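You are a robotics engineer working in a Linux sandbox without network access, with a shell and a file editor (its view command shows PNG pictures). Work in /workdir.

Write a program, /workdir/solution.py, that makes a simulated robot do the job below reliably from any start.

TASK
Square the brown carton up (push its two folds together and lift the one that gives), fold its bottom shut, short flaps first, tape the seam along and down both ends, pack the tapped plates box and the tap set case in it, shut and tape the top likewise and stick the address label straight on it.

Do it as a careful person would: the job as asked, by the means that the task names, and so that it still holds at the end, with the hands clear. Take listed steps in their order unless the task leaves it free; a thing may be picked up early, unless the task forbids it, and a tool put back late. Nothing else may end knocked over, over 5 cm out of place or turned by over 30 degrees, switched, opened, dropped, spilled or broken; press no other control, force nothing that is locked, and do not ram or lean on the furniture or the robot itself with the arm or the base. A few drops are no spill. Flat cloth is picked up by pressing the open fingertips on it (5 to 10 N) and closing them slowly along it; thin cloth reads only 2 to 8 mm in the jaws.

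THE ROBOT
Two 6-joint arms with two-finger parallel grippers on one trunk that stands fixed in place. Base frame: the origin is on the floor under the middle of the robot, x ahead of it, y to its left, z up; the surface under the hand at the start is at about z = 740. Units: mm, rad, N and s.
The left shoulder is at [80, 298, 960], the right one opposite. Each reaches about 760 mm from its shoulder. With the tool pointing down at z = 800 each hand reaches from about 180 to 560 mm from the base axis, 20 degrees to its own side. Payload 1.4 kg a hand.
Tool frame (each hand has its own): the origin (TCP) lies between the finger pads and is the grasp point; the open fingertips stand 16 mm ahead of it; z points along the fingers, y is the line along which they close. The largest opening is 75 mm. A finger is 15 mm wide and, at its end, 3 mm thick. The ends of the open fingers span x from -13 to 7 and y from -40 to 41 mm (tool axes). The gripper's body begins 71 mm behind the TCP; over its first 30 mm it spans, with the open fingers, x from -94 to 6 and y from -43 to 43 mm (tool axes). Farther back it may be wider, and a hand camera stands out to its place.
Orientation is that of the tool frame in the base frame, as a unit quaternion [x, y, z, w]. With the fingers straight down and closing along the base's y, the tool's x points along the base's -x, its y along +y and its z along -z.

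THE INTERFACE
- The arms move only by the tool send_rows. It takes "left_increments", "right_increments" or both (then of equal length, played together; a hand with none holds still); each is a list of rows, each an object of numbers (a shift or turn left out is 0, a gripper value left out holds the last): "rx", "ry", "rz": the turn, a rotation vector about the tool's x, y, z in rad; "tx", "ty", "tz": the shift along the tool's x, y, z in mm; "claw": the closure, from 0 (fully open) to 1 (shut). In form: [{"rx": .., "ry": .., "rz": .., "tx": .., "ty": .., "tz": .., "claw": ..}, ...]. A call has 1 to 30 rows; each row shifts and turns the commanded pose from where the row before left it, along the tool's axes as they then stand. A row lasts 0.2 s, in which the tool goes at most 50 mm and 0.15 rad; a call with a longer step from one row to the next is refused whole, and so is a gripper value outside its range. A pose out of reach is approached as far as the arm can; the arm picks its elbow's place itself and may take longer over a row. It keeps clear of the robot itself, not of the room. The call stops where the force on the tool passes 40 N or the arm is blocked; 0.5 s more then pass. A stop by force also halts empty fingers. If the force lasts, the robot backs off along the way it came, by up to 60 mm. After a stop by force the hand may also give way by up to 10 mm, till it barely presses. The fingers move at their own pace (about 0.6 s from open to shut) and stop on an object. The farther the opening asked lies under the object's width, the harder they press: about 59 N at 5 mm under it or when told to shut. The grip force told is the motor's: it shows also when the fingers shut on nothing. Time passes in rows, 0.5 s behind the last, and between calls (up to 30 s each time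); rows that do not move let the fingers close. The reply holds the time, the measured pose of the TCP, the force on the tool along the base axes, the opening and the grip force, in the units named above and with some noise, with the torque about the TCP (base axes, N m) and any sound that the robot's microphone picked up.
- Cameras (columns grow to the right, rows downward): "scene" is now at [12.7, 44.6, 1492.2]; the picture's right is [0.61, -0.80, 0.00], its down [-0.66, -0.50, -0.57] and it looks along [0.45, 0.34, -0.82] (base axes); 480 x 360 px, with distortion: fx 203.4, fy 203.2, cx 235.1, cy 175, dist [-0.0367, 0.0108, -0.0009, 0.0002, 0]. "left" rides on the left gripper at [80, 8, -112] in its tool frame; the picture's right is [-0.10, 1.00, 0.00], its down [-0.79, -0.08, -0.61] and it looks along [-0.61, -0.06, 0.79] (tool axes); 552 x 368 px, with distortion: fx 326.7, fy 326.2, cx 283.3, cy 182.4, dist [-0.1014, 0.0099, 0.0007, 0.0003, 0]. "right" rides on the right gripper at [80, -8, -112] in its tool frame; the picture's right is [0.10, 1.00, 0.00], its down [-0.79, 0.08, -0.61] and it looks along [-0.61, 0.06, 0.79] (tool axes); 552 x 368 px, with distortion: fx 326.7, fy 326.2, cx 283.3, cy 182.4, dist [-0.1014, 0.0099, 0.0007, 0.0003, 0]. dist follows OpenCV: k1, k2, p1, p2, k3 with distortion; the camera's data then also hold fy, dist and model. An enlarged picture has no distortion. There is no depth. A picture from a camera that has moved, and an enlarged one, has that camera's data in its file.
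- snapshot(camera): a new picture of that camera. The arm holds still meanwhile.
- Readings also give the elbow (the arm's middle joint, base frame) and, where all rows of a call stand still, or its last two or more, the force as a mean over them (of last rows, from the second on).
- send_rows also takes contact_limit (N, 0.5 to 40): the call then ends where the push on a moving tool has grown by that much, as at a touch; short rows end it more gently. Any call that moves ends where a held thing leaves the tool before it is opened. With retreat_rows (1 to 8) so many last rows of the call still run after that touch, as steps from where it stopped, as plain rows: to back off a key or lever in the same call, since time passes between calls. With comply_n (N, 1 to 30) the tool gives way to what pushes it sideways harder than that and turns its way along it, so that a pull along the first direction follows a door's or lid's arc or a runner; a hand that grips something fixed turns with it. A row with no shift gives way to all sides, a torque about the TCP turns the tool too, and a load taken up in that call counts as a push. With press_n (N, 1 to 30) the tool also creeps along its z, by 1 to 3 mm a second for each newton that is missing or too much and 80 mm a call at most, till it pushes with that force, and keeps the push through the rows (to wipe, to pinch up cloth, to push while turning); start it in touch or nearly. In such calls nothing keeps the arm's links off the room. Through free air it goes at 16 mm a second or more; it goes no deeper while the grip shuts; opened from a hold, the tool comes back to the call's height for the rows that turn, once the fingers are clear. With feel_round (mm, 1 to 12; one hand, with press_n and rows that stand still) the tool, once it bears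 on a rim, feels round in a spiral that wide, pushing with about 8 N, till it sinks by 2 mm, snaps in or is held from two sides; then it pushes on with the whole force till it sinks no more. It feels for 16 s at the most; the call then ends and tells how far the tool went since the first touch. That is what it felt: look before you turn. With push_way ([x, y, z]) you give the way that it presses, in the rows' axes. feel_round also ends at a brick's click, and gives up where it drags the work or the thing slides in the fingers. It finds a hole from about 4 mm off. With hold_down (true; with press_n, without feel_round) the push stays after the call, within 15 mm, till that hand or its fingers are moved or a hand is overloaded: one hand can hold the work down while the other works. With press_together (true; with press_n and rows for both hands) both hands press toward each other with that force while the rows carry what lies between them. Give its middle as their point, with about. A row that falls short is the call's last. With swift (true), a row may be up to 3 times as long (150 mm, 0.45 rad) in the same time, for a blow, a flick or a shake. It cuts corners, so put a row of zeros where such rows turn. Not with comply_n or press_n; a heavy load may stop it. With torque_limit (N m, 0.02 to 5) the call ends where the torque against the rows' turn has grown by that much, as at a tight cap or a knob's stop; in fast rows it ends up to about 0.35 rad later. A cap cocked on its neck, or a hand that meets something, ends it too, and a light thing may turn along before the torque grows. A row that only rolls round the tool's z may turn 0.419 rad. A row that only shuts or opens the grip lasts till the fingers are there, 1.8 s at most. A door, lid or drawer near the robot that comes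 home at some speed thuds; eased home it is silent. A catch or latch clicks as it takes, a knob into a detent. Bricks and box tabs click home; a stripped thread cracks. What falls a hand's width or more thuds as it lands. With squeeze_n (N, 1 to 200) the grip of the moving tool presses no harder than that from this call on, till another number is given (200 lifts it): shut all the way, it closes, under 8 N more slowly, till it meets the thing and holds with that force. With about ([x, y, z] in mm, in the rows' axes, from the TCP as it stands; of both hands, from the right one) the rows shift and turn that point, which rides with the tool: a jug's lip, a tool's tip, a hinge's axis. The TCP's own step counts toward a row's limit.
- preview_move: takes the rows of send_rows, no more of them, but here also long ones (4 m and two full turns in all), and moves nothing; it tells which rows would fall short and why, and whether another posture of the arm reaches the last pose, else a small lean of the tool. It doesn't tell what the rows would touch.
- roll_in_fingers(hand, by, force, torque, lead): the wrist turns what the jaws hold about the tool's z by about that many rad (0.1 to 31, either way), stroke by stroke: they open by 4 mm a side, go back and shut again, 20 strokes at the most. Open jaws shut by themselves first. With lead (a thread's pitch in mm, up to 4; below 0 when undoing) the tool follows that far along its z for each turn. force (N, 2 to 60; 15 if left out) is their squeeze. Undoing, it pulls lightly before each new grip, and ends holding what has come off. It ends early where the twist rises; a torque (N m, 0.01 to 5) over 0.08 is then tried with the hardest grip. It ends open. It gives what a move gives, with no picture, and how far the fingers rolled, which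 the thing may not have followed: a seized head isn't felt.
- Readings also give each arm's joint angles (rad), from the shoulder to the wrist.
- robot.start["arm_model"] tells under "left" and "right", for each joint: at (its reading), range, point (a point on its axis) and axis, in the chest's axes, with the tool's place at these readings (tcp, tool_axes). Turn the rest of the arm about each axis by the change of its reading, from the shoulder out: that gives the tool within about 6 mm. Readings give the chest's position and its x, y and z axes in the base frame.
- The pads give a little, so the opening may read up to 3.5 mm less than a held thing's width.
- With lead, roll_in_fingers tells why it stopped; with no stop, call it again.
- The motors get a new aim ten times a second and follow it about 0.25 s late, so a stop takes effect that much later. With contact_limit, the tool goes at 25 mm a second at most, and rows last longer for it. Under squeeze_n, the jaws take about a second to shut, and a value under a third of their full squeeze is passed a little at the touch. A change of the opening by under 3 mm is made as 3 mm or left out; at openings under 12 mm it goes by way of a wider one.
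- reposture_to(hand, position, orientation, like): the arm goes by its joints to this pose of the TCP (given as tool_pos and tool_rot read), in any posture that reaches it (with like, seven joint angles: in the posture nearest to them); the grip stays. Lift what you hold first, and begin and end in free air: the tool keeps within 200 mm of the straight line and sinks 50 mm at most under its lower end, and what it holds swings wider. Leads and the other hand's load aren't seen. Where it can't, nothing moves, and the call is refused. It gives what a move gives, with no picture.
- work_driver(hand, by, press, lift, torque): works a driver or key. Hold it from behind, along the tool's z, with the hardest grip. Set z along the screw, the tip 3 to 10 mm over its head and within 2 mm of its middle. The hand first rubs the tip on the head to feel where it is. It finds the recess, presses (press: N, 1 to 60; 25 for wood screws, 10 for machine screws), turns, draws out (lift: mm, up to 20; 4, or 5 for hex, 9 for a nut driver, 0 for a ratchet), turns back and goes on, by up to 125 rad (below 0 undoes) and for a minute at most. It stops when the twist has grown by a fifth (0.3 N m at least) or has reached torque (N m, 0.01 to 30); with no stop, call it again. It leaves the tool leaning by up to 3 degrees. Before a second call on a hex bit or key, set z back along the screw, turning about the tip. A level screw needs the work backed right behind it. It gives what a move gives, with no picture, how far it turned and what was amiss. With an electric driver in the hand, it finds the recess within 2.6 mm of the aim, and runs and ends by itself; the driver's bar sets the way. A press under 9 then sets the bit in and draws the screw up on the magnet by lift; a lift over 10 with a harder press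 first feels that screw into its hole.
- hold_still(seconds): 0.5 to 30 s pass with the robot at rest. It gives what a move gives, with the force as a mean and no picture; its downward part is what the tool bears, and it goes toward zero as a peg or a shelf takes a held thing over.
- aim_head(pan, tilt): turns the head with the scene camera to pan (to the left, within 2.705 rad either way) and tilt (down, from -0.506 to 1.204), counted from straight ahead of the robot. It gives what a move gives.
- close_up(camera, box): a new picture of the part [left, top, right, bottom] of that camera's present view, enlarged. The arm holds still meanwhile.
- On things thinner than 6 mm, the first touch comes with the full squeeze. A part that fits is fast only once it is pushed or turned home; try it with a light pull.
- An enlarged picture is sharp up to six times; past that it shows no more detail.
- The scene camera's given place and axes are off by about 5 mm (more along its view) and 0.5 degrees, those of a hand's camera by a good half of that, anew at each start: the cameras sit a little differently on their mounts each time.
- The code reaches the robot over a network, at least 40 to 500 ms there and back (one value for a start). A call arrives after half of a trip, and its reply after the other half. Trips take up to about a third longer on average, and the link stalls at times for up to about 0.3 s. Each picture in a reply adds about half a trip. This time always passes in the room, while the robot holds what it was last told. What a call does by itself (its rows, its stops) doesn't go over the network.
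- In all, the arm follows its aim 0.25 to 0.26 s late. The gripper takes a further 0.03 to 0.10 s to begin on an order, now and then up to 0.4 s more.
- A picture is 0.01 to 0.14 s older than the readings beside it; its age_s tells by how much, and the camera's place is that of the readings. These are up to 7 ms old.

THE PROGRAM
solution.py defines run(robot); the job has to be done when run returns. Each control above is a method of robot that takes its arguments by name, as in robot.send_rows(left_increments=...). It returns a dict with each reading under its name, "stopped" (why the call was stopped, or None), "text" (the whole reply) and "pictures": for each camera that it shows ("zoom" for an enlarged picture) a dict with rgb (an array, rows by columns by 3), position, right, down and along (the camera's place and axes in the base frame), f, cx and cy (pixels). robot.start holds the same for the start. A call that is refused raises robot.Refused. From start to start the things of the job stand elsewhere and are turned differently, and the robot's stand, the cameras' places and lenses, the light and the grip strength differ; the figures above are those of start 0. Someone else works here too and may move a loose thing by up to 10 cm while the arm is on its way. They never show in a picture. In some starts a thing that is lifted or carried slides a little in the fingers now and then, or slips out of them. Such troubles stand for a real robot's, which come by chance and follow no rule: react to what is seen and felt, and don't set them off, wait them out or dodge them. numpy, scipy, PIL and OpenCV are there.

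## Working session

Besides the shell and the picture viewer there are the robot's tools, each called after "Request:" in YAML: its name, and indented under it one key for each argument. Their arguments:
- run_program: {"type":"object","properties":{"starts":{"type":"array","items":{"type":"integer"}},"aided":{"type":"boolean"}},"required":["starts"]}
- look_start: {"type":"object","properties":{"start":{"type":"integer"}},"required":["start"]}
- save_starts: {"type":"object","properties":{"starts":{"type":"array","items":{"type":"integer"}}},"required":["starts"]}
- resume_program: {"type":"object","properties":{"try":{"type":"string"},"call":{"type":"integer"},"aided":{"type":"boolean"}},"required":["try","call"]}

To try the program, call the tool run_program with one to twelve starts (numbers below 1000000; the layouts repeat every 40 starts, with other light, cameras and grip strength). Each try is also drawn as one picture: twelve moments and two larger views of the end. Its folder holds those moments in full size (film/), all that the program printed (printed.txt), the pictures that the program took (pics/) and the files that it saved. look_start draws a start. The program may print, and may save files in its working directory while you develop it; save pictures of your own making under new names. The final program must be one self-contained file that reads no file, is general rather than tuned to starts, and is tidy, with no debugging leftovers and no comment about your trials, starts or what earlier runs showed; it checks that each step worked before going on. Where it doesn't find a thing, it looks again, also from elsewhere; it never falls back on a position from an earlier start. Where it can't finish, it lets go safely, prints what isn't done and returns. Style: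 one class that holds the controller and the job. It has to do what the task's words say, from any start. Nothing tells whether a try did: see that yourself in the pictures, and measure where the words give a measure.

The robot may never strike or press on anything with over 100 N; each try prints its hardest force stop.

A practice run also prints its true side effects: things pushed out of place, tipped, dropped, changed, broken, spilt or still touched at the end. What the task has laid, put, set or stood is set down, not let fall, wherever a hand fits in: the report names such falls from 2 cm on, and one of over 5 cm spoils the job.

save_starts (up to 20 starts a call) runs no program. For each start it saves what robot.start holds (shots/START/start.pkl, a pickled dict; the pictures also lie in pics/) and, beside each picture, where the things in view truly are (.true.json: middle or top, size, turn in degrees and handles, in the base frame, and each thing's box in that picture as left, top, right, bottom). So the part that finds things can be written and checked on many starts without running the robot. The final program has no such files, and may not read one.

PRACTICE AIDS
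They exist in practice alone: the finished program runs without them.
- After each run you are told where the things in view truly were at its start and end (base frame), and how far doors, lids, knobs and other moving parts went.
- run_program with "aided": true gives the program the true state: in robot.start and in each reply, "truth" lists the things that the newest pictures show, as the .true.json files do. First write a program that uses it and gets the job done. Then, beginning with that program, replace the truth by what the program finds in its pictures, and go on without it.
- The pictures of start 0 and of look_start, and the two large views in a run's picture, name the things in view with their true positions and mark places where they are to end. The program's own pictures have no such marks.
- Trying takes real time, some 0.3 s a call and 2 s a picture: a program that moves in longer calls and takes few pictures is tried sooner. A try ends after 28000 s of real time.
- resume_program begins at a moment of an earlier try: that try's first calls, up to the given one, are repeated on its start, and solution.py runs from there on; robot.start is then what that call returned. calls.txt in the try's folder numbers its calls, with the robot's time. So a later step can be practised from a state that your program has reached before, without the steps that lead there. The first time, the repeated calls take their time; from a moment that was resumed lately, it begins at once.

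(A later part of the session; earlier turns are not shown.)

```bash
cd /workdir && cat prog/30_motion.py prog/40_look.py prog/50_handling.py
```

```text
class Packer:
    """Drives the robot through the job."""

    def __init__(self, robot):
        self.robot = robot
        self.readings = dict(robot.start)
        self.heard = ''
        self.random = np.random.default_rng(0)
        self.errors = {part: np.zeros(6) for part in USUAL_ERRORS}
        self.sent = {hand: self.read_pose(hand) for hand in SIDE}
        self.things = {}  # the state of each thing that stands on the table
        self.held = {}  # for a hand, the name of what it holds and the tool's pose in that thing's frame
        self.lifted = {}  # for a hand, its pose just after it took that thing up
        self.pan = self.scene = self.grey = self.drawings = None
        self.gun_home = None

    # Readings and rows. All poses are true ones; only read_pose and sent are in the motors' terms.

    def call(self, control, **arguments):
        reply = getattr(self.robot, control)(**arguments)
        self.readings.update(reply)
        self.heard += str(reply.get('heard') or '')
        return reply

    def read_pose(self, hand):
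        rot = Rotation.from_quat(self.readings[hand + '_tool_rot']).as_matrix()
        return pose(self.readings[hand + '_tool_pos'], rot)

    def opening(self, hand):
        return self.readings[hand + '_opening']

    def tool(self, hand):
        return true_tool(hand, ik(hand, self.read_pose(hand)), self.errors)

    def aim(self, hand):
        return true_tool(hand, ik(hand, self.sent[hand]), self.errors)

    def motors(self, hand, T):
        """The pose to be sent for a true one. Where a joint would pass its end, the tool leans about its tip."""
        q = ik(hand, inv(stand(hand, self.errors)) @ T) - np.radians(self.errors[hand + ' joints'])
        sent = wanted = fk(hand, q + sag(hand, q))
        for _ in range(20):
            q = ik(hand, sent)
            if (JOINT_LOW < q).all() and (q < JOINT_HIGH).all() and norm(rotvec(inv(wanted) @ sent)) < 0.3:
                return sent
            sent = tip_pose(at(wanted, TIP), fk(hand, np.clip(q, JOINT_LOW + 0.01, JOINT_HIGH - 0.01))[:3, :3])
        raise RuntimeError(f"a pose is out of the {hand} hand's reach")

    def slack(self, hand, T):
        """How many degrees the nearest joint is from its end at a pose."""
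        q = ik(hand, inv(stand(hand, self.errors)) @ T) - np.radians(self.errors[hand + ' joints'])
        return np.degrees(min((q - JOINT_LOW).min(), (JOINT_HIGH - q).min(), q[2] - FOREARM_BEND - 0.2)) - 1

    def play(self, paths, openings=None, **options):
        """Sends each hand through its poses, one a row."""
        for first in range(0, max(map(len, paths.values())), 30):
            arguments, sent = {}, dict(self.sent)
            for hand, path in paths.items():
                rows = arguments[hand + '_increments'] = []
                for T in path[first:first + 30]:
                    goal = self.motors(hand, T)
                    step = inv(sent[hand]) @ goal
                    rows.append(dict(zip(('rx', 'ry', 'rz', 'tx', 'ty', 'tz'), np.r_[rotvec(step), step[:3, 3]].tolist())))
                    if openings and hand in openings:
                        rows[-1]['claw'] = float(np.clip(1 - openings[hand] / 75, 0, 1))
                    sent[hand] = goal
            reply = self.call('send_rows', **arguments, **options)
            self.sent = sent
            if 'held thing left' in str(reply['stopped']):
                self.held.pop(L if 'left hand' in reply['stopped'] else R, None)
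            if reply['stopped'] or 'out of reach' in reply['text']:
                self.sent.update({hand: self.read_pose(hand) for hand in (SIDE if reply['stopped'] else paths)})
                raise RuntimeError(reply['stopped'] or 'a pose was out of reach')

    def move(self, goals, speed=150, openings=None, **options):
        """Takes the hands in step along straight lines, each to a pose or through a list of them."""
        goals = {hand: goal if isinstance(goal, list) else [goal] for hand, goal in goals.items()}
        paths = {hand: [self.aim(hand)] for hand in goals}
        for leg in range(max(map(len, goals.values()))):
            ends = {hand: (paths[hand][-1], goal[min(leg, len(goal) - 1)]) for hand, goal in goals.items()}
            steps = [inv(A) @ B for A, B in ends.values()]
            count = 1 + int(max(max(norm(D[:3, 3]) / (0.2 * speed), norm(rotvec(D)) / 0.12) for D in steps))
            for hand, (A, B) in ends.items():
                paths[hand] += [between(A, B, (row + 1) / count) for row in range(count)]
        self.play({hand: path[1:] for hand, path in paths.items()}, openings, **options)

    def push_on(self, goals, **options):
        """Like move, but the joints keep the tension that they have, so a hand under load gets there."""
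        most = vec(0.02, 0.025, 0.025, 0.22, 0.22, 0.15)
        tensed = {}
        for hand, goal in goals.items():
            tension = np.clip(ik(hand, self.aim(hand)) - ik(hand, self.tool(hand)), -most, most)
            tensed[hand] = [fk(hand, ik(hand, T) + tension) for T in (goal if isinstance(goal, list) else [goal])]
        self.move(tensed, **options)

    def bear_down(self, hand, command, enough):
        """Goes through the commands for ever greater forces until the hand feels that it presses hard enough."""
        for force in range(6, 31, 3):
            self.move({hand: command(force)}, 40)
            if self.readings[hand + '_wrist_force'][2] > enough:
                return
        raise RuntimeError(f'the {hand} hand finds nothing to press on')

    def renew_aim(self, hand):
        """Names a hand's pose outright, as the rows go on from a pose that is not exactly known after a stop."""
        T = self.sent[hand]
        self.call('reposture_to', hand=hand, position=T[:3, 3].tolist(),
                  orientation=Rotation.from_matrix(T[:3, :3]).as_quat().tolist(), like=self.readings[hand + '_joint angles'])

    def relax(self, *hands):
        self.move({hand: self.tool(hand) for hand in hands}, speed=80)

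    def grip(self, hand, opening, squeeze=200):
        self.play({hand: [self.aim(hand)] * 6}, {hand: opening}, squeeze_n=squeeze)
        return self.opening(hand)

    def wait(self, seconds):
        self.call('hold_still', seconds=seconds)

    # Ways through free air

    def obstacles(self, *but):
        return ROBOT + sum((bulk(name, state) for name, state in self.things.items() if name not in but), [])

    def balls(self, hand, T=None, opening=None):
        q = ik(hand, self.tool(hand) if T is None else T)
        balls = arm_balls(hand, q, self.opening(hand) if opening is None else opening)
        return np.vstack([balls, self.load(hand, q)])

    def load(self, hand, q):
        if hand not in self.held:
            return np.zeros((0, 4))
        name, grip = self.held[hand]
        return np.pad(at(fk(hand, q) @ inv(grip), LOADS[name]), ((0, 0), (0, 1)))

    def room(self, hand, poses, opening, solid):
        """How well a hand gets through poses: its least gap from a solid, cut where a joint nears its end."""
        slack = min(self.slack(hand, T) for T in poses)
        if slack < 0:
            return slack - 100
        return min(2 * slack, min(gap(self.balls(hand, T, opening), solid) for T in poses))

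    def routes(self, hand, goal, opening):
        """Yields lists of joint angles that lead a hand to a pose past all that is known, by few and short detours."""
        solid, other = self.obstacles() + TABLE_TOP, self.balls(OTHER[hand])

        def clearance(q):
            balls = np.vstack([arm_balls(hand, q, opening), self.load(hand, q)])
            return min(gap(balls, solid), (cdist(balls[:, :3], other[:, :3]) - balls[:, 3:] - other[:, 3]).min() - 20)

        def free(a, b):
            for q in np.linspace(a, b, 2 + int(abs(b - a) @ reach / 20)):
                if clearance(q) < min(22, *(near - 3 + abs(q - end) @ reach / 12 for end, near in ends)):
                    return False
            return True

        reach = vec(400, 400, 330, 240, 180, 100)
        start, end = ik(hand, self.aim(hand)), ik(hand, goal)
        ends = [(start, clearance(start)), (end, clearance(end))]
        if free(start, end):
            yield [start, end]
            return
        trees = [[start]], [[end]]
        for attempt in range(1500):
            grown, met = trees[attempt % 2], trees[1 - attempt % 2]
            way = grown[int(len(grown) * self.random.random() ** 3)]
            via = way[-1] + self.random.normal(0, self.random.uniform(20, 130) / reach)
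            via = np.clip(via, np.maximum(JOINT_LOW + 0.15, (-1.3, -0.4, 0.7, -2, -1.3, -3)), JOINT_HIGH - 0.2)
            if np.allclose(ik(hand, fk(hand, via)), via) and clearance(via) > 22 and free(way[-1], via):
                grown.append(way + [via])
                for rest in met[:1] + sorted(met[1:], key=lambda w: abs(w[-1] - via) @ reach)[:2]:
                    if free(via, rest[-1]):
                        yield (grown[-1] + rest[::-1])[::-1 if attempt % 2 else 1]

    def travel(self, hand, goal, opening=None):
        """Takes a hand through free air to a pose. A load is kept low and over the table."""
        def risk(way):
            line = np.array([self.load(hand, q)[:, :3].mean(0) for a, b in zip(way, way[1:]) for q in np.linspace(a, b, 8)])
            x, y, z = line[1:].T
            return norm(np.diff(line, axis=0)) @ (z - TABLE + 3 * np.maximum(np.maximum(340 - x, -340 - y), 0))

        ways = self.routes(hand, goal, max(self.opening(hand), opening or 0))
        way = min(itertools.islice(ways, 8), key=risk, default=None) if hand in self.held else next(ways, None)
        if way is None:
            raise RuntimeError(f'the {hand} hand finds no free way')
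        path = []
        for a, b in zip(way, way[1:]):
            fine = [fk(hand, q) for q in np.linspace(a, b, 21)]
            steps = [inv(A) @ B for A, B in zip(fine, fine[1:])]
            count = 1 + int(20 * max(max(norm(D[:3, 3]) / 42, norm(rotvec(D)) / 0.13) for D in steps))
            path += [fk(hand, q) for q in np.linspace(a, b, count + 1)]
        self.play({hand: path}, None if opening is None else {hand: opening})

    def stand_clear(self, *hands):
        """Takes the hands out of the scene camera's view; one with a load waits low over where it took it."""
        for hand in hands or SIDE:
            goal = self.lifted[hand] if hand in self.held else fk(hand, vec(0.75 * SIDE[hand], -0.05, 1.75, 1.2, 0, 0))
            if norm(goal[:3, 3] - self.aim(hand)[:3, 3]) > 30:
                self.travel(hand, goal)


    # Looking

    def picture(self, camera, box=None):
        """A new picture, with the camera's true pose and the part that the arms hide."""
        if box:
            shot = self.call('close_up', camera=camera, box=box)['pictures']['zoom']
        else:
            shot = self.call('snapshot', camera=camera)['pictures'][camera]
        given = pose(shot['position'], np.column_stack([shot['right'], shot['down'], shot['along']]))
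        picture = {'rgb': np.asarray(shot['rgb']), 'given': given, 'pose': given @ nudge(self.errors[camera + ' camera']),
                   'focus': vec(shot['f'], shot.get('fy', shot['f'])), 'middle': vec(shot['cx'], shot['cy']),
                   'dist': shot.get('dist', np.zeros(5))}
        if camera == 'scene':
            return dict(picture, hidden=discs(picture, np.vstack([self.balls(hand) for hand in SIDE]), 16))
        picture['pose'] = self.tool(camera) @ inv(self.read_pose(camera)) @ picture['pose']
        hidden = np.zeros(picture['rgb'].shape[:2], np.uint8)
        for finger in np.split(self.balls(camera)[:2 * len(FINGER), :3], 2):
            outline = project(picture, finger[:, None] + 2 * CORNERS).reshape(-1, 2)
            cv2.fillConvexPoly(hidden, cv2.convexHull(np.int32(outline)), 1)
        return dict(picture, hidden=(hidden > 0) | silhouette(picture, placed(self.tool(camera), RAIL)))

    def view(self, points, margin=40):
        """An enlarged picture of the scene camera that holds the points."""
        pixels = project(self.scene, np.reshape(points, (-1, 1, 3)) + CORNERS * (margin, margin, 0)).reshape(-1, 2)
        size = vec(*self.scene['rgb'].shape[1::-1])
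        half = size / 2 * np.clip((np.ptp(pixels, axis=0) / size).max(), 1 / 6, 1)
        middle = np.clip((pixels.min(0) + pixels.max(0)) / 2, half, size - half)
        return self.picture('scene', np.r_[middle - half, middle + half].round().astype(int).tolist())

    def spot(self, name, picture, middle, span, freedom=()):
        """A thing's state from a picture, within a span round the middle, and how well it fits."""
        alike = sum((bulk(other, self.things[other]) for other in SOUGHT[name][2] if other in self.things), [])
        hidden = picture['hidden'] | silhouette(picture, alike)
        if name == 'carton':
            hidden |= discs(picture, self.drawings, 4)
        picture = dict(picture, hidden=hidden)
        solid = shape(name, np.r_[0, 0, 0, middle[3:]])
        if name in ('leaflet', 'label', 'tapped plates box'):
            state, fit = find_bright(picture, solid[0], middle, span)
            return state, fit + 0.25
        mask = colour_mask(picture, name, self.grey)
        guesses = [np.r_[find_coloured(picture, mask, solid, middle[:3], span), middle[3:]]] + [middle] * int(span[0] < 30)
        return max((fit_outline(picture, mask, lambda state: shape(name, state), guess, np.r_[30, 30, 15, freedom])
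                    for guess in guesses), key=lambda pair: pair[1])

    def overview(self):
        """The whole table, or the side of it that the head is turned to."""
        middle = 1100 * self.pan
        half, far = (280, (700, middle, TABLE)) if self.pan else (510, (760, 0, 1020))
        return self.view([(220, middle - half, TABLE), (220, middle + half, TABLE), far], 10)

    def find(self, name, forms=None, freedom=()):
        """Seeks a thing where it should be, then all over the table and from several turns of the head.
        A lying carton has nearly the outline of a standing one, so its shading decides between those."""
        def closely(*states):
            picture = self.view(corners(shape(name, states[0])))
            seen = [self.spot(name, picture, state, (20, 20, 10), freedom) for state in states]
            return [(state, fit, fit + (shading_fit(picture, carton_solid(state)) if shaded else 0))
                    for state, fit in seen if fit > 0.7]

        self.stand_clear()
        middle, span, _ = SOUGHT[name]
        forms = forms or [self.things.get(name, middle)[3:]]
        shaded = name == 'carton' and len({rest[0] for rest in forms}) > 1
        found = closely(*(np.r_[self.things[name][:3], rest] for rest in forms)) if name in self.things else []
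        for pan, enough in ((0, 0.88 + shaded), (0.35, 0), (-0.3, 0)):
            if any(fit > enough for _, fit, _ in found):
                break
            self.turn_head(pan)
            overview = self.overview()
            for rest, side in itertools.product(forms, (-0.5, 0.5)):
                sector = np.r_[middle[:3] + UP * span * side, rest]
                state = self.spot(name, overview, sector, vec(1, 1, 0.5) * span)[0]
                state[2] = middle[2] + wrapped(state[2] - middle[2], 360 if name == 'gun' else 180)
                found += closely(state)
        self.turn_head(0)
        if not found:
            raise RuntimeError(f'the {name} is not to be seen')
        self.things[name] = max(found, key=lambda sight: sight[2])[0]
        return self.things[name]

    def still_there(self, name, camera='scene'):
        """Whether a thing is where it was last seen. A hand's camera also sharpens that place."""
        before = self.things[name]
        picture = self.view(corners(shape(name, before))) if camera == 'scene' else self.picture(camera)
        state, fit = self.spot(name, picture, before, (12, 12, 8))
        if fit < 0.75 or norm((state - before)[:3] * (1, 1, 1.5)) > 10:
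            return False
        if camera != 'scene':
            self.things[name] = state
        return True

    def approach(self, name, plan, opening, camera='scene'):
        """Takes hands to the poses that a plan gives for a thing's state, and anew if it is moved meanwhile.
        Where it cannot be told with the hands there, a second clear look at the same place decides."""
        confirmed = False
        for _ in range(4):
            state = self.things[name]
            for hand, T in plan(state).items():
                self.travel(hand, eased(hand, T), opening)
            if self.still_there(name, camera) or confirmed:
                return self.things[name]
            confirmed = norm((self.find(name) - state)[:3]) < 5
        raise RuntimeError(f'the {name} does not stay where it is seen')

    def turn_head(self, pan):
        if pan != self.pan:
            self.call('aim_head', pan=pan, tilt=0.95)
            self.pan, self.scene = pan, self.picture('scene')

    def survey(self):
        self.turn_head(0)
        self.stand_clear()
        overview = self.overview()
        self.grey = table_colour(overview)
        leaflet = shape('leaflet', self.find('leaflet'))
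        brown = np.argwhere(colour_mask(overview, 'carton', self.grey) & silhouette(overview, leaflet))[:, ::-1]
        self.drawings = np.pad(on_plane(overview, brown, leaflet[0][0]), ((0, 0), (0, 1)))
        for name in list(SOUGHT)[1:]:
            self.find(name)

    def outlooks(self, hand, plane, count):
        """Poses from which a hand's camera sees the middle of a plane, each unlike the others."""
        solid, poses = self.obstacles() + TABLE_TOP, []
        for _ in range(1000):
            eye = self.random.uniform((200, -100, 880), (560, 420, 1160)) * (1, SIDE[hand], 1)
            sight = unit(plane[:3, 3] - eye)
            T = tip_pose(eye, axes(sight, AHEAD) @ rz(self.random.uniform(0, 360)) @ ry(24), CAMERA)
            if (sight @ plane[:3, 2] < -0.55 and 150 < norm(plane[:3, 3] - eye) < 480 and self.slack(hand, T) > 10
                    and gap(self.balls(hand, T, 75), solid) > 55):
                poses.append(T)
        if len(poses) <= count:
            return poses
        joints = np.array([ik(hand, T) for T in poses]) * (2, 2, 2, 1.5, 1.5, 0.7)
        chosen = [np.argmax(norm(joints - joints.mean(0)))]
        while len(chosen) < count:
            chosen.append(np.argmax(cdist(joints, joints[chosen]).min(1)))
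        return [poses[k] for k in chosen]

    def views_from(self, hand, T, sheets):
        """What a hand's camera sees of the printed sheets from a pose."""
        self.travel(hand, T, 75)
        self.wait(0.5)
        picture, read = self.picture(hand), self.read_pose(hand)
        rounds = ((3, 36), (1.5, 8), (1, 5)) if len(sheets) == 1 else ((1.2, 16), (0.8, 5))
        seen = {name: pixels for name, sheet in sheets.items() if (pixels := sighting(sheet, picture, rounds))}
        return [{'hand': hand, 'joints': ik(hand, read), 'seen': seen,
                 'picture': dict(picture, pose=inv(read) @ picture['given'])}] if seen else []

    def calibrate(self):
        """Finds the errors of the arms and the cameras' mounts from printed things that all the cameras see."""
        self.survey()
        sheets, views = {}, []
        for tour in ({'leaflet': 7}, {'label': 4, 'tap set case': 4}):
            for name in tour:
                B, half = shape(name, self.things[name])[0]
                sheets[name] = self.view(corners([(B, half)]), 15), B @ pose(UP * half[2]), half - 8
            for hand in SIDE:
                poses = [T for name, count in tour.items() for T in self.outlooks(hand, sheets[name][1], count)]
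                for T in sorted(poses, key=lambda T: ik(hand, T)[5]):
                    views += self.views_from(hand, T, sheets)
                self.stand_clear(hand)
            self.errors = adjustment(sheets, views)
            self.survey()

    # Picking and placing

    def pick(self, hand, name, grips, squeeze=200):
        """Lifts a thing by the handiest of some grips, and gives the state in which it lay."""
        def above(state):
            nonlocal grip
            grip = max(grips, key=lambda grip: self.grip_room(hand, name, state, grip))
            if self.grip_room(hand, name, state, grip) < -10:
                raise RuntimeError(f'the {name} is out of reach')
            return {hand: shifted(frame(name, state) @ grip @ pose((30, 0, 0)), UP * 80)}

        width, grip = GRIP_WIDTH[name], None
        opening = min(width + 30, 72)
        for _ in range(3):
            F = frame(name, self.approach(name, above, 75, hand))
            self.move({hand: [eased(hand, shifted(F @ grip, UP * 45)), F @ grip]}, 70, {hand: opening})
            if 0.45 * width < self.grip(hand, 0, squeeze) < width + 3:
                self.held[hand] = name, grip
                state = self.things.pop(name)
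                self.lifted[hand] = self.holding(hand, shifted(F, UP * 35))
                self.move({hand: self.lifted[hand]}, 90)
                return state
            self.grip(hand, opening)
            self.move({hand: eased(hand, shifted(F @ grip, UP * 60))})
            self.find(name)
        raise RuntimeError(f'the {name} cannot be gripped')

    def grip_room(self, hand, name, state, grip):
        T = frame(name, state) @ grip
        return min(self.room(hand, [T, shifted(T, UP * 55)], GRIP_WIDTH[name] + 20, self.obstacles(name)), 16)

    def holding(self, hand, F, force=(0, 0, 0)):
        """The command that puts the frame of what a hand holds at F, pushing there with a force."""
        name, grip = self.held[hand]
        weight = (at(F, GUN_MIDDLE), UP * GUN_WEIGHT) if name == 'gun' else (F[:3, 3], UP * ITEM_WEIGHT)
        return loaded(hand, F @ grip, weight, (F[:3, 3], vec(*force)))

    def put(self, hand, state):
        """Sets what a hand holds down on the table."""
        F = frame(self.held[hand][0], state)
        self.travel(hand, self.holding(hand, shifted(F, UP * 35)))
        self.move({hand: self.holding(hand, shifted(F, UP * 10))}, 90)
        self.move({hand: F @ self.held[hand][1]}, 30)
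        self.release(hand, state)

    def release(self, hand, state):
        self.grip(hand, self.opening(hand) + 20)
        self.things[self.held.pop(hand)[0]] = state
        self.move({hand: shifted(self.aim(hand), UP * 55)})

    def parking_place(self, name, zone):
        """A place at the left for the item in the left hand, clear of a zone of balls."""
        others = self.obstacles()

        def merit(state):
            solid = shape(name, state)
            return min(gap(zone, solid) - 30, gap(balls_of(solid), others) - 30,
                       self.grip_room(L, name, state, self.held[L][1])) - abs(state[1]) / 200

        return max((vec(x, y, yaw) for y in range(300, 541, 40) for x in (360, 400, 440) for yaw in (0, 180)), key=merit)

    def park(self, name, zone):
        self.pick(L, name, [item_grip(name, end, offset, pitch) for offset in (0, 20, -20)
                            for pitch in (0, 15, -15, 30) for end in (0, 180)], ITEM_SQUEEZE)
        self.put(L, self.parking_place(name, zone))
```

```bash
cd /workdir && cat prog/60_carton.py
```

```text
    # Squaring the carton

    def work_spot(self):
        """The carton's place where each hand reaches two flaps and the gun runs from end to end."""
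        return vec(np.clip(self.things['leaflet'][0] - 180, 388, 405), -35, 57)

    def squaring_zone(self, state):
        """Balls where the carton and the hands will be while it is squared at a place."""
        overfolded = np.r_[at(on_table(state), LEFT * 120)[:2], state[2], form(90, -45)]
        holds = [*fold_holds(state, radius=158, back=15).items(), (L, edge_holds(state, -45, 12, 0)[L])]
        return np.vstack([balls_of(carton_solid(state) + carton_solid(overfolded), 40)]
                         + [arm_balls(hand, ik(hand, T), 0) for hand, T in holds])

    def squaring_room(self, state):
        slack = min(self.slack(hand, T) for angle in (0, 130) for hand, T in fold_holds(state, angle).items())
        return min(gap(self.squaring_zone(state), self.obstacles('carton', *ITEMS)), 6 * slack, state[0] - 350, 30)

    def make_room(self):
        """Parks the items that are in the way and slides the flat carton to where it can be squared."""
        work = balls_of([(on_table(self.work_spot()), vec(120, 150, 20))], 30)
        for leeway in range(12, 52, 5):
            for name in ('carton', 'gun', *ITEMS):
                self.find(name)
            state = self.things['carton']
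            spot = max((np.r_[x, y, facing(x, y + 70)[2], state[3:]] for x in (380, 395, 410) for y in range(-150, 11, 20)),
                       key=lambda spot: self.squaring_room(spot) - norm(spot[:2] - (400, -60)) / 25)
            zone = np.vstack([work, self.squaring_zone(spot)]
                             + [balls_of(carton_solid(place), 30) + (0, 0, 0, 15) for place in np.linspace(state, spot, 4)])
            in_the_way = [name for name in ITEMS if gap(zone, shape(name, self.things[name])) < 18]
            if in_the_way:
                self.park(in_the_way[-1], zone)
            elif norm((spot - state)[:3] * (1, 1, 2)) > leeway:
                self.slide(spot)
            else:
                return
        raise RuntimeError('there is no room to square the carton')

    def table_level(self, hand):
        """How high the readings put the table under a fingertip that presses on it. The links give a little."""
        return at(self.tool(hand), TIP)[2] - TABLE + 0.2 * self.readings[hand + '_wrist_force'][2]

    def slide(self, spot):
        def room(station):
            return min(min(self.room(hand, [T], 0, self.obstacles('carton')), T[0, 3] - 295, 15)
                       for place in np.linspace(self.things['carton'], spot, 3)
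                       for hand, T in edge_holds(place, station, 10, 0).items())

        station = max((0, -30, 30, -60, 60, -90, 90), key=room)
        state = self.approach('carton', lambda state: edge_holds(state, station, 10, 40), 0)
        self.move(edge_holds(state, station, 10, -3), 50)
        levels = [self.table_level(hand) + 3 for hand in SIDE]
        self.move(edge_holds(state, station, 8, levels), 50)
        self.move(together([edge_holds(place, station, -6, levels) for place in np.linspace(state, spot, 8)]), 50)
        self.move(together([edge_holds(spot, station, 12, heights) for heights in (levels, 40)]), 80)

    def square(self):
        """Pushes the folds together and lifts the right one. Then pushes the wall under it so far past square
        that it springs back to it."""
        for height in (3, 2, 4, 2.5, 1, 3.5, 5):
            shear = self.find('carton', [self.things['carton'][3:], form(90, 88), form(90, 40)], (0, 30))[SHEAR]
            if shear < 15:
                return
            flat = shear > 78
            if flat:
                self.make_room()
            begin = 0 if flat else max(70 - shear, 4)
            state = self.approach('carton', lambda state: fold_holds(state, begin, 160, 15, 30), 0)
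            self.move({L: [fold_holds(state, back=3, height=6)[L], fold_holds(state, height=-6)[L]],
                       R: fold_holds(state, begin, 155, height=-3)[R]}, 40)
            if flat:
                self.lift_fold(state, self.table_level(R) + height)
            else:
                self.move({R: [fold_holds(state, angle)[R] for angle in np.linspace(begin, 134, 20)]}, 60)
                self.wait(8)
                self.move({R: [fold_holds(state, angle)[R] for angle in range(134, 55, -8)]}, 100)
            self.move({L: fold_holds(state, back=35, height=30)[L], R: fold_holds(state, 45, 175)[R]})
            after = 65 if flat else 0
            middle = at(on_table(state), LEFT * HALF_WIDTH * (sin(state[SHEAR]) - sin(after)))
            self.things['carton'] = np.r_[middle[:2], state[2], form(90, after)]
        raise RuntimeError('the carton does not come square')

    def lift_fold(self, state, height):
        """Lifts the flat carton's right fold by a fingertip at the height between its two layers, and pushes
        harder until they part."""
        def span():
            return norm(at(self.tool(L), TIP) - at(self.tool(R), TIP))

        self.move({R: fold_holds(state, 0, 152, height=height)[R]}, 30)
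        self.push_on({R: fold_holds(state, 0, 148, height=height)[R]}, speed=30)
        self.move({R: [fold_squeeze(state, height, tilt, 7 if tilt else 4) for tilt in (0, 3, 10, 16, 22)]}, 40)
        for force in range(10, 29, 3):
            before = span()
            self.move({R: fold_squeeze(state, height, 22, force)}, 15)
            if span() < before - 10:
                break
        way = (68, 139), (78, 138), (88, 138), (74, 140), (60, 141), (45, 145), (35, 165)
        self.move({R: [fold_holds(state, *polar, height=height)[R] for polar in way]}, 40)

    # Turning the carton

    def shove(self, spot):
        """Slides the squared carton by its end walls. On its bottom it is low and may be full, so there it is
        taken more steeply and firmly."""
        def pinch(place, spare=0, force=0):
            return wall_pinch(at(on_table(place), UP * height), place[2], spare, force, tilt)

        state = self.things['carton']
        middle = carton_frame(state)[2, 3] - TABLE
        height, tilt, clear, squeeze = (70, 33, 22, 9) if state[LOWER][0] else (middle, 50, 35, 3.5)
        state = self.approach('carton', lambda state: pinch(state, clear), 0)
        self.move(pinch(state, 6), 80)
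        self.move(together([pinch(place, 0, squeeze) for place in np.linspace(state[:3], spot, 8)]), 40)
        self.move(pinch(spot, clear), 50)
        state[:3] = spot
        self.find('carton', freedom=(0, 10))

    def at_work(self):
        """The carton's state. If it has been moved off the work spot, it is slid back first."""
        if norm((self.find('carton')[:3] - self.work_spot()) / (45, 45, 12)) > 1:
            self.shove(self.work_spot())
        return self.things['carton']

    def face_robot(self):
        """Slides the carton to where there is room to turn it over."""
        def room(place):
            grips = wall_grip(at(on_table(place), (-60, 0, HALF_WIDTH)), place[2], -40, 35)
            return min(*(self.room(hand, [T], 0, self.obstacles('carton')) for hand, T in grips.items()), 10)

        for _ in range(4):
            state = self.things['carton']
            spot = max((facing(x, y) for x in (390, 370) for y in (0, -20, 20, -40, 40)), key=room)
            if (abs(state[2] - facing(*state[:2])[2]) < 3.5 and norm((state[:2] - spot[:2]) / (35, 70)) < 1
                    and room(state) > room(spot) - 3):
                return
            self.shove(spot)
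        raise RuntimeError('the carton does not come to face the robot')

    def tip_over(self, point, after):
        """Lifts the carton by a point (across, height) of its end walls near the robot, so that it swings a quarter
        turn under that point, and sets it down in the form after."""
        def grip(across, height, roll, spare=0, force=0, place=None):
            place = state if place is None else place
            return wall_grip(at(on_table(place), (across, 0, height)), place[2], roll, spare, force)

        self.face_robot()
        state = self.approach('carton', lambda state: grip(*point, -40, 35, place=state), 0)
        before = state[3:]
        if abs(state[SHEAR]) > 4 and state[ROLL]:
            high = L if state[SHEAR] < 0 else R
            self.move(together([grip(*point, -40, spare) | {high: grip(-30, 125, -40, spare)[high]}
                                for spare in (35, -1, -1, 6)]), 40)
        top = 12 + norm(at(inv(on_table(state)), corners(carton_solid(state)))[..., ::2] - point).max()
        level = carton_frame(np.r_[state[:3], after])[2, 3] - TABLE - point[0]
        self.move(grip(*point, -40, 5), 60)
        self.move(grip(*point, -40, 0, 5), 30)
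        self.move(together([grip(point[0] / 2, top, -40, 0, 5), grip(0, top, -33, 0, 5)]), 40)
        self.move(grip(0, level - 3, -33, 0, 5), 25)
        self.move(grip(0, level - 3, -33, 35), 40)
        self.find('carton', [after, before], (0, 10))

    def stand_up(self):
        """Stands the open carton with its bottom, which lay toward the robot, up."""
        for _ in range(4):
            if not self.things['carton'][ROLL]:
                return
            self.tip_over((-60, HALF_WIDTH), form())
        raise RuntimeError('the carton does not stand up')

    def turn_upright(self):
        """Turns the carton from its flaps onto a side, and from there onto its taped bottom."""
        for _ in range(6):
            state = self.things['carton']
            if state[LOWER][0]:
                return
            if state[ROLL]:
                self.tip_over((-60, HALF_WIDTH), form(lower=90))
            else:
                self.tip_over((-55, 106), form(90, upper=90))
        raise RuntimeError('the carton does not turn over')

    def pinch_flaps(self, *hands):
        """Grips the standing carton by the short flaps on the hands' sides."""
        for _ in range(3):
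            state = self.approach('carton', lambda state: short_pinches(state, hands, 95), 60)
            self.move(short_pinches(state, hands, 25), 100)
            if min([self.grip(hand, 0) for hand in hands]) > 1:
                return state
            self.leave_flaps(*hands)
            self.find('carton', freedom=(0, 10))
        raise RuntimeError("the carton's flap cannot be gripped")

    def leave_flaps(self, *hands):
        self.relax(*hands)
        for hand in hands:
            self.grip(hand, 60)
        self.move(short_pinches(self.things['carton'], hands, 95))

    def carry_to_work(self, *hands):
        """Takes the carton by its short flaps to the work spot. With both hands, it is square there."""
        state = self.pinch_flaps(*hands)
        goal = np.r_[self.work_spot(), 0, state[SHEAR] * (len(hands) == 1), state[SHEAR + 1:]]
        way = [short_pinches(place, hands, 33) for place in np.linspace(state, goal, 8)]
        self.move(together(way + [short_pinches(goal, hands, 25)]), 70)
        self.things['carton'] = goal

    def settle(self):
        for _ in range(4):
            if norm((self.things['carton'][:3] - self.work_spot()) / (15, 15, 5)) < 1:
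                return
            self.carry_to_work(R)
            self.leave_flaps(R)
            self.find('carton', freedom=(0, 10))
        raise RuntimeError('the carton does not come to the work spot')

    # Folding

    def crease_short(self):
        """Folds the right short flap so far into the carton that it springs back to level."""
        self.carry_to_work(L, R)
        self.leave_flaps(R)
        H = hinge(self.things['carton'], RIGHT_SHORT)

        def push(angle, opening=60, effort=1):
            force = effort * np.interp(angle, (0, 15, 50, 90), (0, 6, 6, 4))
            return on_flap(R, H, angle, opening, np.interp(angle, (0, 40, 90, 130), (0, 20, 15, 0)), 24, force)

        self.travel(R, push(-25), 60)
        self.move({R: [push(angle) for angle in range(-20, 111, 5)]}, 100)
        for angle, opening in ((125, 49), (140, 37), (150, 28)):
            self.move({R: [push(angle, opening)] * 3}, 60, {R: opening})
        self.wait(8)
        self.move({R: [push(angle, effort=0) for angle in range(140, 50, -10)] + [flap_pinch(R, H, 95)]}, 80, {R: 60})
        self.leave_flaps(L)
        self.things['carton'][UPPER][RIGHT_SHORT] = 92

    def fold(self, hand, H, push, goal=90):
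        """Folds a flap down in strokes, by the poses that push gives for its angles, while the other hand
        keeps the carton where it is."""
        other, angle = OTHER[hand], 5
        hold, tip = self.tool(other), at(inv(push(0)), flap_point(H, 0)[0])
        for _ in range(14):
            self.push_on({hand: push(angle), other: hold}, speed=100)
            drift = (at(self.tool(other), TIP) - at(hold, TIP)) * (1, 1, 0)
            out, _, up = at(inv(H), at(self.tool(hand), tip) - drift)
            reached = bearing((up, -out)) + 2
            if reached > goal - 5:
                return
            angle = np.clip(reached + 22, angle, goal)
        raise RuntimeError('a flap does not go down')

    def fold_rest(self):
        """Sweeps the left short flap down and folds the long ones over it."""
        def ready(state, out=60, spare=25):
            point = at(carton_frame(state), (22, 0, SHORT_HINGE - 13))
            return {L: astride(hinge(state, LEFT_SHORT) @ pose((out, -22, 0)), 0, 70),
                    R: wall_pinch(point, state[2], spare)[R]}

        self.at_work()
        self.grip(L, 70)
        self.grip(R, 0)
        state = self.approach('carton', ready, None)
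        short = hinge(state, LEFT_SHORT) @ pose(LEFT * -22)
        near, far = (shifted(hinge(state, flap), rz(state[2]) @ LEFT * 30) for flap in (NEAR_LONG, FAR_LONG))
        self.move(ready(state, 20, 0), 60)
        self.fold(L, short, lambda angle: astride(short, angle, 70), 97)
        self.push_on({L: [astride(short @ pose(LEFT * -10), 95, 44)] * 4}, openings={L: 44})
        self.move({R: ready(state)[R]}, 60)
        state[UPPER][LEFT_SHORT] = 92
        self.travel(R, on_flap(R, near, -20), 70)
        self.fold(R, near, lambda angle: on_flap(R, near, angle))
        self.relax(L)
        self.move({L: [flap_pinch(L, far, 85), flap_pinch(L, far, 85, 60), on_flap(L, far, -20, lean=30)]}, 100, {L: 70})
        self.fold(L, far, lambda angle: on_flap(L, far, angle, lean=30))
        self.wait(8)
        self.move({L: [on_flap(L, far, angle, lean=30) for angle in range(85, 0, -10)],
                   R: [on_flap(R, near, angle) for angle in range(85, 0, -10)]})
        state[UPPER][:2] = LONG_REST
```

```bash
cd /workdir && cat prog/70_tape.py prog/80_pack.py prog/85_label.py prog/90_job.py; cat dev/dev.py
```

```text
    # Taping

    def gun_rest(self, way=lambda state: []):
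        """A place for the gun in the hand beside the work, turned so that the hand can take it either way round,
        and can go through the poses that way gives for it."""
        others = self.obstacles('carton') + [(on_table(self.work_spot()), vec(170, 130, 100))]

        def merit(state):
            now, *later = (min(self.slack(R, shifted(gun_frame(state) @ grip, UP * height)) for height in (0, 80))
                           for grip in (self.held[R][1], TAPING_GRIP, *CARRYING_GRIPS[:2]))
            now = min(now, gap(balls_of(bulk('gun', state), 40), others) - 15, *(self.slack(R, T) for T in way(state)))
            return min(now, 3), min(now, *later)

        return max((vec(x, y, yaw, 0) for x in (400, 430, 460) for y in (-330, -355, -380) for yaw in range(-60, 181, 10)),
                   key=merit)

    def find_gun(self):
        """The gun's state. If it has fallen upside down, it is turned over first."""
        for _ in range(3):
            state = self.find('gun', [(0,), (180,)])
            if not state[ROLL]:
                return state
            self.turn_gun_over()
        raise RuntimeError('the gun stays upside down')

    def turn_gun_over(self):
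        """Lifts the gun by its handle in a light grip, so that it swings nose down, and lays it down the other way."""
        def way(state):
            return [shifted(gun_frame(state) @ pose(rot=ry(55 * part)) @ gun_grip(-20, hanging * part, end), -UP * 4 * part)
                    for part in np.linspace(1, 0, 6)]

        self.pick(R, 'gun', [shifted(gun_grip(-20, pitch, end), UP * 8)
                             for pitch in (180, 165, 195, 150, 210) for end in (0, 180)], 10)
        end = 0 if self.held[R][1][1, 1] > 0 else 180
        self.move({R: [eased(R, shifted(self.aim(R), UP * height)) for height in (80, 160, 240)]}, 60)
        self.grip(R, 0)
        hanging = min(range(40, 141, 5), key=lambda pitch: (self.tool(R) @ inv(gun_grip(-20, pitch, end)))[2, 0])
        self.held[R] = 'gun', gun_grip(-20, 0, end)
        state = self.gun_rest(way)
        self.held[R] = 'gun', gun_grip(-20, hanging, end)
        self.travel(R, shifted(way(state)[0], UP * 35))
        self.move({R: way(state)[0]}, 40)
        self.grip(R, 0, 10)
        self.move({R: way(state)}, 50)
        self.release(R, state)

    def take_gun(self):
        """Takes the gun for taping. Where the wrist cannot turn that far as the gun lies, it is laid anew."""
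        for _ in range(3):
            state = self.find_gun()
            if self.gun_home is None:
                self.gun_home = state
            if self.grip_room(R, 'gun', state, TAPING_GRIP) > 10:
                break
            self.pick(R, 'gun', CARRYING_GRIPS)
            self.put(R, self.gun_rest())
        self.pick(R, 'gun', [TAPING_GRIP])

    def return_gun(self):
        for _ in range(4):
            state = self.find_gun()
            if norm((state - self.gun_home)[:2]) < 18 and abs(wrapped(state[2] - self.gun_home[2])) < 8:
                return
            both = [grip for grip in CARRYING_GRIPS
                    if min(self.grip_room(R, 'gun', place, grip) for place in (state, self.gun_home)) > 4]
            self.pick(R, 'gun', both or CARRYING_GRIPS)
            self.put(R, self.gun_home if both else self.gun_rest())
        raise RuntimeError('the gun does not come back to its place')

    def run_tape(self):
        """Rolls the tape up one end of the carton, along the seam and down the other end, and cuts it."""
        def gun(along, height, slope, ahead=0, down=0):
            return self.holding(R, gun_on(state, along, height, slope), rz(state[2]) @ (0, ahead, -down))

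        def roll(*stations, speed=30):
            """Gives how far along the seam and how high the roller has got."""
            self.heard = ''
            self.move({R: [gun(*station) for station in stations]}, speed)
            return (inv(lid(state)) @ self.tool(R) @ inv(self.held[R][1]))[1:3, 3]

        wall = HALF_LENGTH + CARD / 2 + ROLLER
        state = self.approach('carton', lambda state: {L: seam_hold(state, 65)}, 50)
        self.move({L: seam_hold(state, 40, 2)}, 40)
        self.bear_down(L, lambda force: seam_hold(state, 3, force), 20)
        self.travel(R, gun(-wall - 20, 0, 96))
        roll((-wall - 20, -58, 96), speed=80)
        roll((-wall, -58, 96, 7.5))
        roll((-wall, -12, 96, 7.5))
        lag = -88 - roll((-wall, -2, 96, 1), (-wall, 32, 96), (-88, 32, 95))[0]
        _, level = roll((lag - 88, 32, 95), (lag - 88, ROLLER, 95), (lag - 92, ROLLER, 95, 0, 9))
        if level < -3:
            raise RuntimeError('the roller does not get onto the carton')
        roll((lag - 45, level, 95, 0, 7.5))
        self.move({L: [seam_hold(state, 0), shifted(seam_hold(state, 45), rz(state[2]) @ LEFT * 40)]}, 80)
        self.travel(L, side_hold(state, 35), 24)
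        self.move({L: side_hold(state, 0)}, 40)
        self.bear_down(L, lambda force: side_hold(state, 0, force), 24)
        lag = 85 - roll((0, level, 85, 0, 7.5), (50, level, 65, 0, 7.5), (85, level, 54, 0, 7.5))[0]
        roll((lag + 104, level, 47, 0, 7.5), (lag + 112, level - 2, 45, 0, 3))
        for out in (12, 22, 32):
            if roll((wall + out, level - 8, 43), (wall + out, level - 28, 43))[1] < level - 15:
                break
        else:
            raise RuntimeError("the roller does not get over the carton's edge")
        face = roll((wall, level - 28, 43, -2))[0]
        end = 2 * level - 95 - roll((face, level - 27, 43, -6.5))[1]
        roll((face, end, 43, -6.5), speed=20)
        for slope in (50, 58, 66, 74):
            roll((face, end, slope, -3))
            if 'snap' in self.heard:
                break
        roll((wall + 35, -58, 55), (wall + 35, 45, 55), speed=80)
        self.move({L: [side_hold(state, 0), side_hold(state, 35)]}, 60)
        state[UPPER] = 90
        self.stand_clear(L)

    def tape(self):
        lower = self.things['carton'][LOWER]
        for _ in range(3):
            self.find('carton', [form(upper=(fold, fold, 90, 90), lower=lower) for fold in (LONG_REST, 90)])
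            shut = self.taped()
            self.things['carton'][UPPER][:2] = 90 if shut else LONG_REST
            if shut:
                return
            self.take_gun()
            self.run_tape()
            self.put(R, self.gun_rest())
        raise RuntimeError('the tape has a gap')

    def taped(self):
        """Whether tape lies along the whole seam and down both ends. A hand's camera looks at the far end."""
        state = self.at_work()
        top = lid(state)
        near, far = (at(top, [(0, end * 104, -depth) for depth in (12, 30, 48)]) for end in (1, -1))
        seam = at(top, [(0, along, 0) for along in range(-90, 91, 15)])
        if not tape_shows(self.view(corners(carton_solid(state))), self.grey, np.r_[near, seam], top[:3, 0]):
            return False
        self.travel(R, end_outlook(state), 75)
        return tape_shows(self.picture(R), self.grey, far, top[:3, 0])

    # Packing

    def packed(self, name):
        """Whether the scene camera sees an item at its place in the carton."""
        state = self.find('carton')
        picture = self.view(corners(carton_solid(state)))
        red, _, blue = channels(picture, self.grey)
        share = (red - blue < 0.25)[silhouette(picture, [(in_carton(state, name), ITEMS[name] / 2)], -8)].mean()
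        return share > 0.3

    def pack(self, name):
        if name not in self.things and self.packed(name):
            return
        self.at_work()
        grips = [item_grip(name, end, 15) for end in (0, 180)]
        state = self.find(name)
        if max(self.grip_room(L, name, state, grip) for grip in grips) < 8:
            self.park(name, balls_of(carton_solid(self.things['carton'])))
        self.pick(L, name, grips, ITEM_SQUEEZE)
        self.held[L] = name, grips[0]
        state = self.approach('carton', lambda state: {L: self.holding(L, in_carton(state, name, 180))}, None)
        way = [eased(L, self.holding(L, in_carton(state, name, lift))) for lift in (180, 150, 120, 80, 20)]
        self.move({L: way}, 80)
        self.move({L: in_carton(state, name) @ grips[0]}, 25)
        self.grip(L, self.opening(L) + 8)
        del self.held[L]
        self.move({L: way[::-1]}, 80)
        if not self.packed(name):
            raise RuntimeError(f'the {name} is not in the carton')

    # Labelling

    def take_label(self):
        def near(state, grip, back=0, up=0):
            return frame('label', state) @ pose((-back, 0, up)) @ label_grip(*grip)

        def room(grip):
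            poses = [near(state, grip, *by) for by in ((0, 0), (30, 8), (70, 100))]
            return min(self.room(L, poses, 30, self.obstacles('label') + TABLE_TOP), 14)

        state = self.find('label')
        grip = max(itertools.product(range(18, 51, 4), (1, -1)), key=room)
        state = self.approach('label', lambda state: {L: near(state, grip, 30, 8)}, 30)
        self.move({L: near(state, grip)}, 40)
        self.grip(L, 0)
        self.move({L: [near(state, grip, *by) for by in ((10, 4), (30, 18), (55, 50), (70, 100))]}, 40)
        self.held[L], self.lifted[L] = ('label', label_grip(-14, grip[1])), self.aim(L)

    def stick_label(self):
        """Lays the label down from its far edge on, and holds it there while the fingers draw out from under it."""
        side = self.held[L][1][:3, 0] @ LEFT
        state = self.approach('carton', lambda state: {L: shifted(laying(state, side, 40), UP * 25)}, None)
        self.move({L: [laying(state, side, angle) for angle in range(40, -1, -8)]}, 30)
        self.travel(R, dabbing(state, -5, height=35), 0)
        self.move({R: dabbing(state, -5, force=7)}, 30)
        del self.held[L]
        self.move({L: [laying(state, side, 3)] * 4}, 30, {L: 14})
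        self.move({L: [laying(state, side, 3, 35), laying(state, side, 30, 50)]}, 30)
        self.move({R: dabbing(state, -5, height=40)}, 80)

    def press_label(self):
        self.find('carton')
        state = self.approach('carton', lambda state: {R: dabbing(state, 0, height=40)}, 0)
        self.move({R: [dabbing(state, along, across, *dab) for across in (0, -25, 25)
                       for along in (10, 29, 48, -10, -29, -48) for dab in ((12, 0), (0, 8), (0, 8), (0, 8), (12, 0))]}, 60)
        self.move({R: dabbing(state, -48, 25, 40)}, 80)
        place = label_place(self.find('carton'))
        middle = np.r_[place[:2, 3], bearing(place[:, 0])]
        seen, fit = find_bright(self.view(corners([(place, LABEL / 2)])), (pose(UP * place[2, 3]), LABEL / 2),
                                middle, (30, 30, 25))
        if fit < 0.45 or abs(seen[2] - middle[2]) > 6:
            raise RuntimeError('the label is not straight on the carton')

    def label(self):
        if L not in self.held:
            self.at_work()
            self.take_label()
        self.stick_label()

    # The job

    def let_go(self):
        """Draws the hands out of a step that has gone wrong, and sets down what they still hold."""
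        for hand in (R, L):
            name = self.held.get(hand, [None])[0]
            if name in GRIP_WIDTH and self.opening(hand) < 0.45 * GRIP_WIDTH[name]:
                del self.held[hand]
            self.relax(hand)
            if hand not in self.held:
                self.grip(hand, self.opening(hand) + 8)
        for hand in (R, L):
            way = [eased(hand, shifted(self.aim(hand), UP * (20 if hand in self.held else 50)))]
            while len(way) < 10 and gap(self.balls(hand, way[-1]), self.obstacles()[len(ROBOT):] + TABLE_TOP) < 20:
                way.append(eased(hand, shifted(way[-1], UP * 20)))
            self.move({hand: way}, 60)
            self.stand_clear(hand)
        for hand, (name, _) in list(self.held.items()):
            if name == 'gun':
                self.put(hand, self.gun_rest())
            elif name in ITEMS:
                self.put(hand, self.parking_place(name, balls_of(carton_solid(self.things['carton']))))
        for hand in SIDE:
            self.stand_clear(hand)
            self.renew_aim(hand)

    def attempt(self, step):
        """Whether a step works within a few tries."""
        for _ in range(6):
            try:
                step()
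                return True
            except (RuntimeError, self.robot.Refused) as trouble:
                print(f'Trouble: {trouble}')
            try:
                self.let_go()
            except (RuntimeError, self.robot.Refused) as trouble:
                print(f'Trouble while letting go: {trouble}')
        return False

    def steps(self):
        return [('find the things', self.calibrate),
                ('square the carton', self.square),
                ('stand it bottom up', self.stand_up),
                ('move it to the work spot', self.settle),
                ('fold the first bottom flap', self.crease_short),
                ('fold the other bottom flaps', self.fold_rest),
                ('tape the bottom', self.tape),
                ('turn the carton upright', self.turn_upright),
                ('move it back to the work spot', self.settle),
                *((f'pack the {name}', lambda name=name: self.pack(name)) for name in ITEMS),
                ('fold the first top flap', self.crease_short),
                ('fold the other top flaps', self.fold_rest),
                ('tape the top', self.tape),
                ('put the tape gun back', self.return_gun),
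                ('stick the label on', self.label),
                ('press the label down', self.press_label)]

    def work(self):
        steps = self.steps()
        while steps and self.attempt(steps[0][1]):
            del steps[0]
        print('Not done: ' + '; '.join(task for task, _ in steps) if steps else 'The carton is packed, taped and labelled.')


def run(robot):
    Packer(robot).work()


import base64, pickle, time, traceback, zlib
np.set_printoptions(precision=1, suppress=True, linewidth=200)
VERBOSE, ENDS = 0, []
say, NOTES = print, open('notes.txt', 'w')
def print(*a, **k): say(*a, **k, file=NOTES, flush=True)
KEEP = {}
LOG, TRUTH, SAVED, PICS = [], {}, {}, []


def note_truth(reply):
    for t in reply.get('truth') or []:
        TRUTH[t['name'].replace('brown carton ', '')] = dict(t, n=len(LOG))


class Dev(Packer):
    def call(self, control, **arguments):
        reply = super().call(control, **arguments)
        who = [f.name for f in traceback.extract_stack() if f.name not in ('call', 'play', 'run', '<module>')][-5:]
        LOG.append(dict({k: v for k, v in reply.items() if k != 'pictures'}, control=control, who=who,
                        tool={h: self.tool(h) for h in SIDE}, aim={h: self.aim(h) for h in SIDE}))
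        note_truth(reply)
        if control in ('send_rows', 'hold_still'):
            extra = [l for l in reply['text'].split('\n') if not l.startswith(('time_s', 'left_', 'right_', 'chest', 'head p', 'stop', 'heard: rip', 'heard: snap')) and 'joints allow' not in l]
            if extra or reply['stopped']:
                print('  #%d' % (len(LOG) + OFFSET), who[-3:], (reply['stopped'] or '')[:110], [e[:150] for e in extra])
        return reply

    def picture(self, camera, box=None):
        p = super().picture(camera, box)
        PICS.append(dict(p, camera=camera, n=len(LOG) + OFFSET, things={k: v.copy() for k, v in self.things.items()}, read={h: self.read_pose(h) for h in SIDE}, tool={h: self.tool(h) for h in SIDE}, truth=dict(TRUTH)))
        return p

    def spot(self, name, picture, middle, span, freedom=()):
        state, fit = super().spot(name, picture, middle, span, freedom)
        for q in PICS[::-1]:
            if q['rgb'] is picture['rgb']:
                q.setdefault('spots', []).append((name, state.copy(), fit, middle.copy(), span, freedom));break
        self.last_spot = state, fit
        return state, fit

    def still_there(self, name, camera='scene'):
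        before = self.things[name]
        ok = super().still_there(name, camera)
        d = (self.last_spot[0] - before)[:3]
        if VERBOSE or not ok or norm(d) > 5 or self.last_spot[1] < .85: print('  there?', name[:6], camera, ok, d, '%.2f' % self.last_spot[1], 'pic', len(PICS) - 1)
        return ok

    def checkpoint(self, key):
        SAVED[key] = (len(LOG) + OFFSET, pickle.dumps(dict({k: v for k, v in self.__dict__.items() if k not in ('robot', 'readings')}, truth={k: dict(v, n=-1) for k, v in TRUTH.items()})),
                      {k: v for k, v in self.readings.items() if k not in ('pictures', 'truth', 'arm_model')})


def tflaps(end):
    return [round(TRUTH.get(k + ' ' + end + ' flap', {}).get('now', -99)) for k in ('front', 'back', 'left', 'right')]


def tcarton():
    try:
        fresh = lambda k: TRUTH.get(k, {}).get('n') == len(LOG)
        a, b = ('left wall', 'right wall') if fresh('left wall') and fresh('right wall') else ('brown carton', 'back wall')
        wall = [abs(TRUTH[k]['now'] - 180 * (k[0] == 'b')) for k in ('left wall', 'right wall', 'back wall') if fresh(k)]
        c = TRUTH['brown carton']
        return '%s yaw %.0f tilt %.0f wall %s %s%s' % (np.add(TRUTH[a]['centre'], TRUTH[b]['centre']) / 2, wrapped(c['yaw'] + 90, 180), c['tilt'], wall[:1], ' '.join(str(tflaps(e)) for e in ENDS), ' STALE' * (not (fresh(a) and fresh(b))))
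    except KeyError:
        return ''


def run(robot):
    p = Dev.__new__(Dev)
    if RESUME:
        state, readings = pickle.loads(zlib.decompress(base64.b64decode(RESUME)))
        p.__init__(type('Start', (), {'start': {**readings, **robot.start}}))
        p.__dict__.update(pickle.loads(state), robot=robot)
    else:
        p.__init__(robot)
    if RESUME and p.pan is None: p.pan = 0
    if len(p.things.get('gun', ())) == 3: p.things['gun'] = np.r_[p.things['gun'], 0]
    if p.gun_home is not None and len(p.gun_home) == 3: p.gun_home = np.r_[p.gun_home, 0]
    if RESUME and p.drawings is None:
        p.drawings = np.zeros((0, 4))
    TRUTH.update(p.__dict__.pop('truth', {}))
    note_truth(robot.start)
    t0 = time.process_time()
    try:
        experiment(p)
    except Exception as e:
        say(*['%s:%d' % (f.name, f.lineno) for f in traceback.extract_tb(e.__traceback__)[1:]], repr(e)[:300])
    finally:
        p.checkpoint('end')
        try:
            blind(p)
        except Exception:
            pass
        print('calls', len(LOG), 'pics', len(PICS), 'cpu %.0f' % (time.process_time() - t0))
        for q in PICS:
            q['rgb'] = cv2.imencode('.jpg', np.uint8(q['rgb'][..., ::-1]), [1, 96, cv2.IMWRITE_JPEG_SAMPLING_FACTOR, cv2.IMWRITE_JPEG_SAMPLING_FACTOR_444])[1]
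        open('log.pkl', 'wb').write(zlib.compress(pickle.dumps(dict(log=LOG, saved=SAVED, pics=PICS, offset=OFFSET)), 1))


def tstate(name):
    T = TRUTH
    try:
        if name == 'carton':
            a, b = (vec(*T[k]['centre']) for k in ('brown carton', 'back wall'))
            return vec(*((a + b) / 2)[:2], T['brown carton']['yaw'] + 90)
        if name == 'gun':
            g = T['red tape gun']
            return vec(*(g['handles'][0] + rz(g['yaw']) @ vec(131, 24, 0))[:2], g['yaw'])
        t = T['address label' if name == 'label' else name]
        return vec(*t['centre'][:2], t['yaw'] + 90 * (name == 'label'))
    except KeyError:
        return np.full(3, np.nan)


def errors(p):
    for name in list(p.things)[1:]:
        e = p.things[name][:3] - tstate(name)
        print(name[:6], np.r_[e[:2], wrapped(e[2], 180)], end=' ')
    print()


def blind(p):
    p.picture('scene', [120, 90, 400, 300])
    for h in SIDE:
        if h not in p.held and 1 < p.opening(h) < 5: p.grip(h, 40)
        p.travel(h, fk(h, vec(0.75 * SIDE[h], -0.3, 1.2, -0.3, 0, 0)))
    p.call('aim_head', pan=0, tilt=-0.5); p.picture('scene')


def tlabel():
    t = TRUTH.get('address label')
    return t and '%s yaw %s tilt %s z %s%s' % (t['centre'], t['yaw'], t['tilt'], t['foot_top_z'], ' STALE' * (t['n'] != len(LOG)))


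def troll():
    """Angle of the carton's axis (top to bottom) over the level, from whichever parts are in view."""
    fresh = lambda k: TRUTH.get(k, {}).get('n') == len(LOG)
    for w in ('back', 'left', 'right', 'front'):
        ks = [k for k in (w + ' bottom flap', w + ' wall', w + ' top flap') if fresh(k) and ('wall' in k or abs(TRUTH[k]['now']) < 8)]
        if len(ks) > 1:
            d = np.subtract(TRUTH[ks[0]]['centre'], TRUTH[ks[-1]]['centre'])
            return 'roll %.0f' % bearing((-d[0], d[2]))
```

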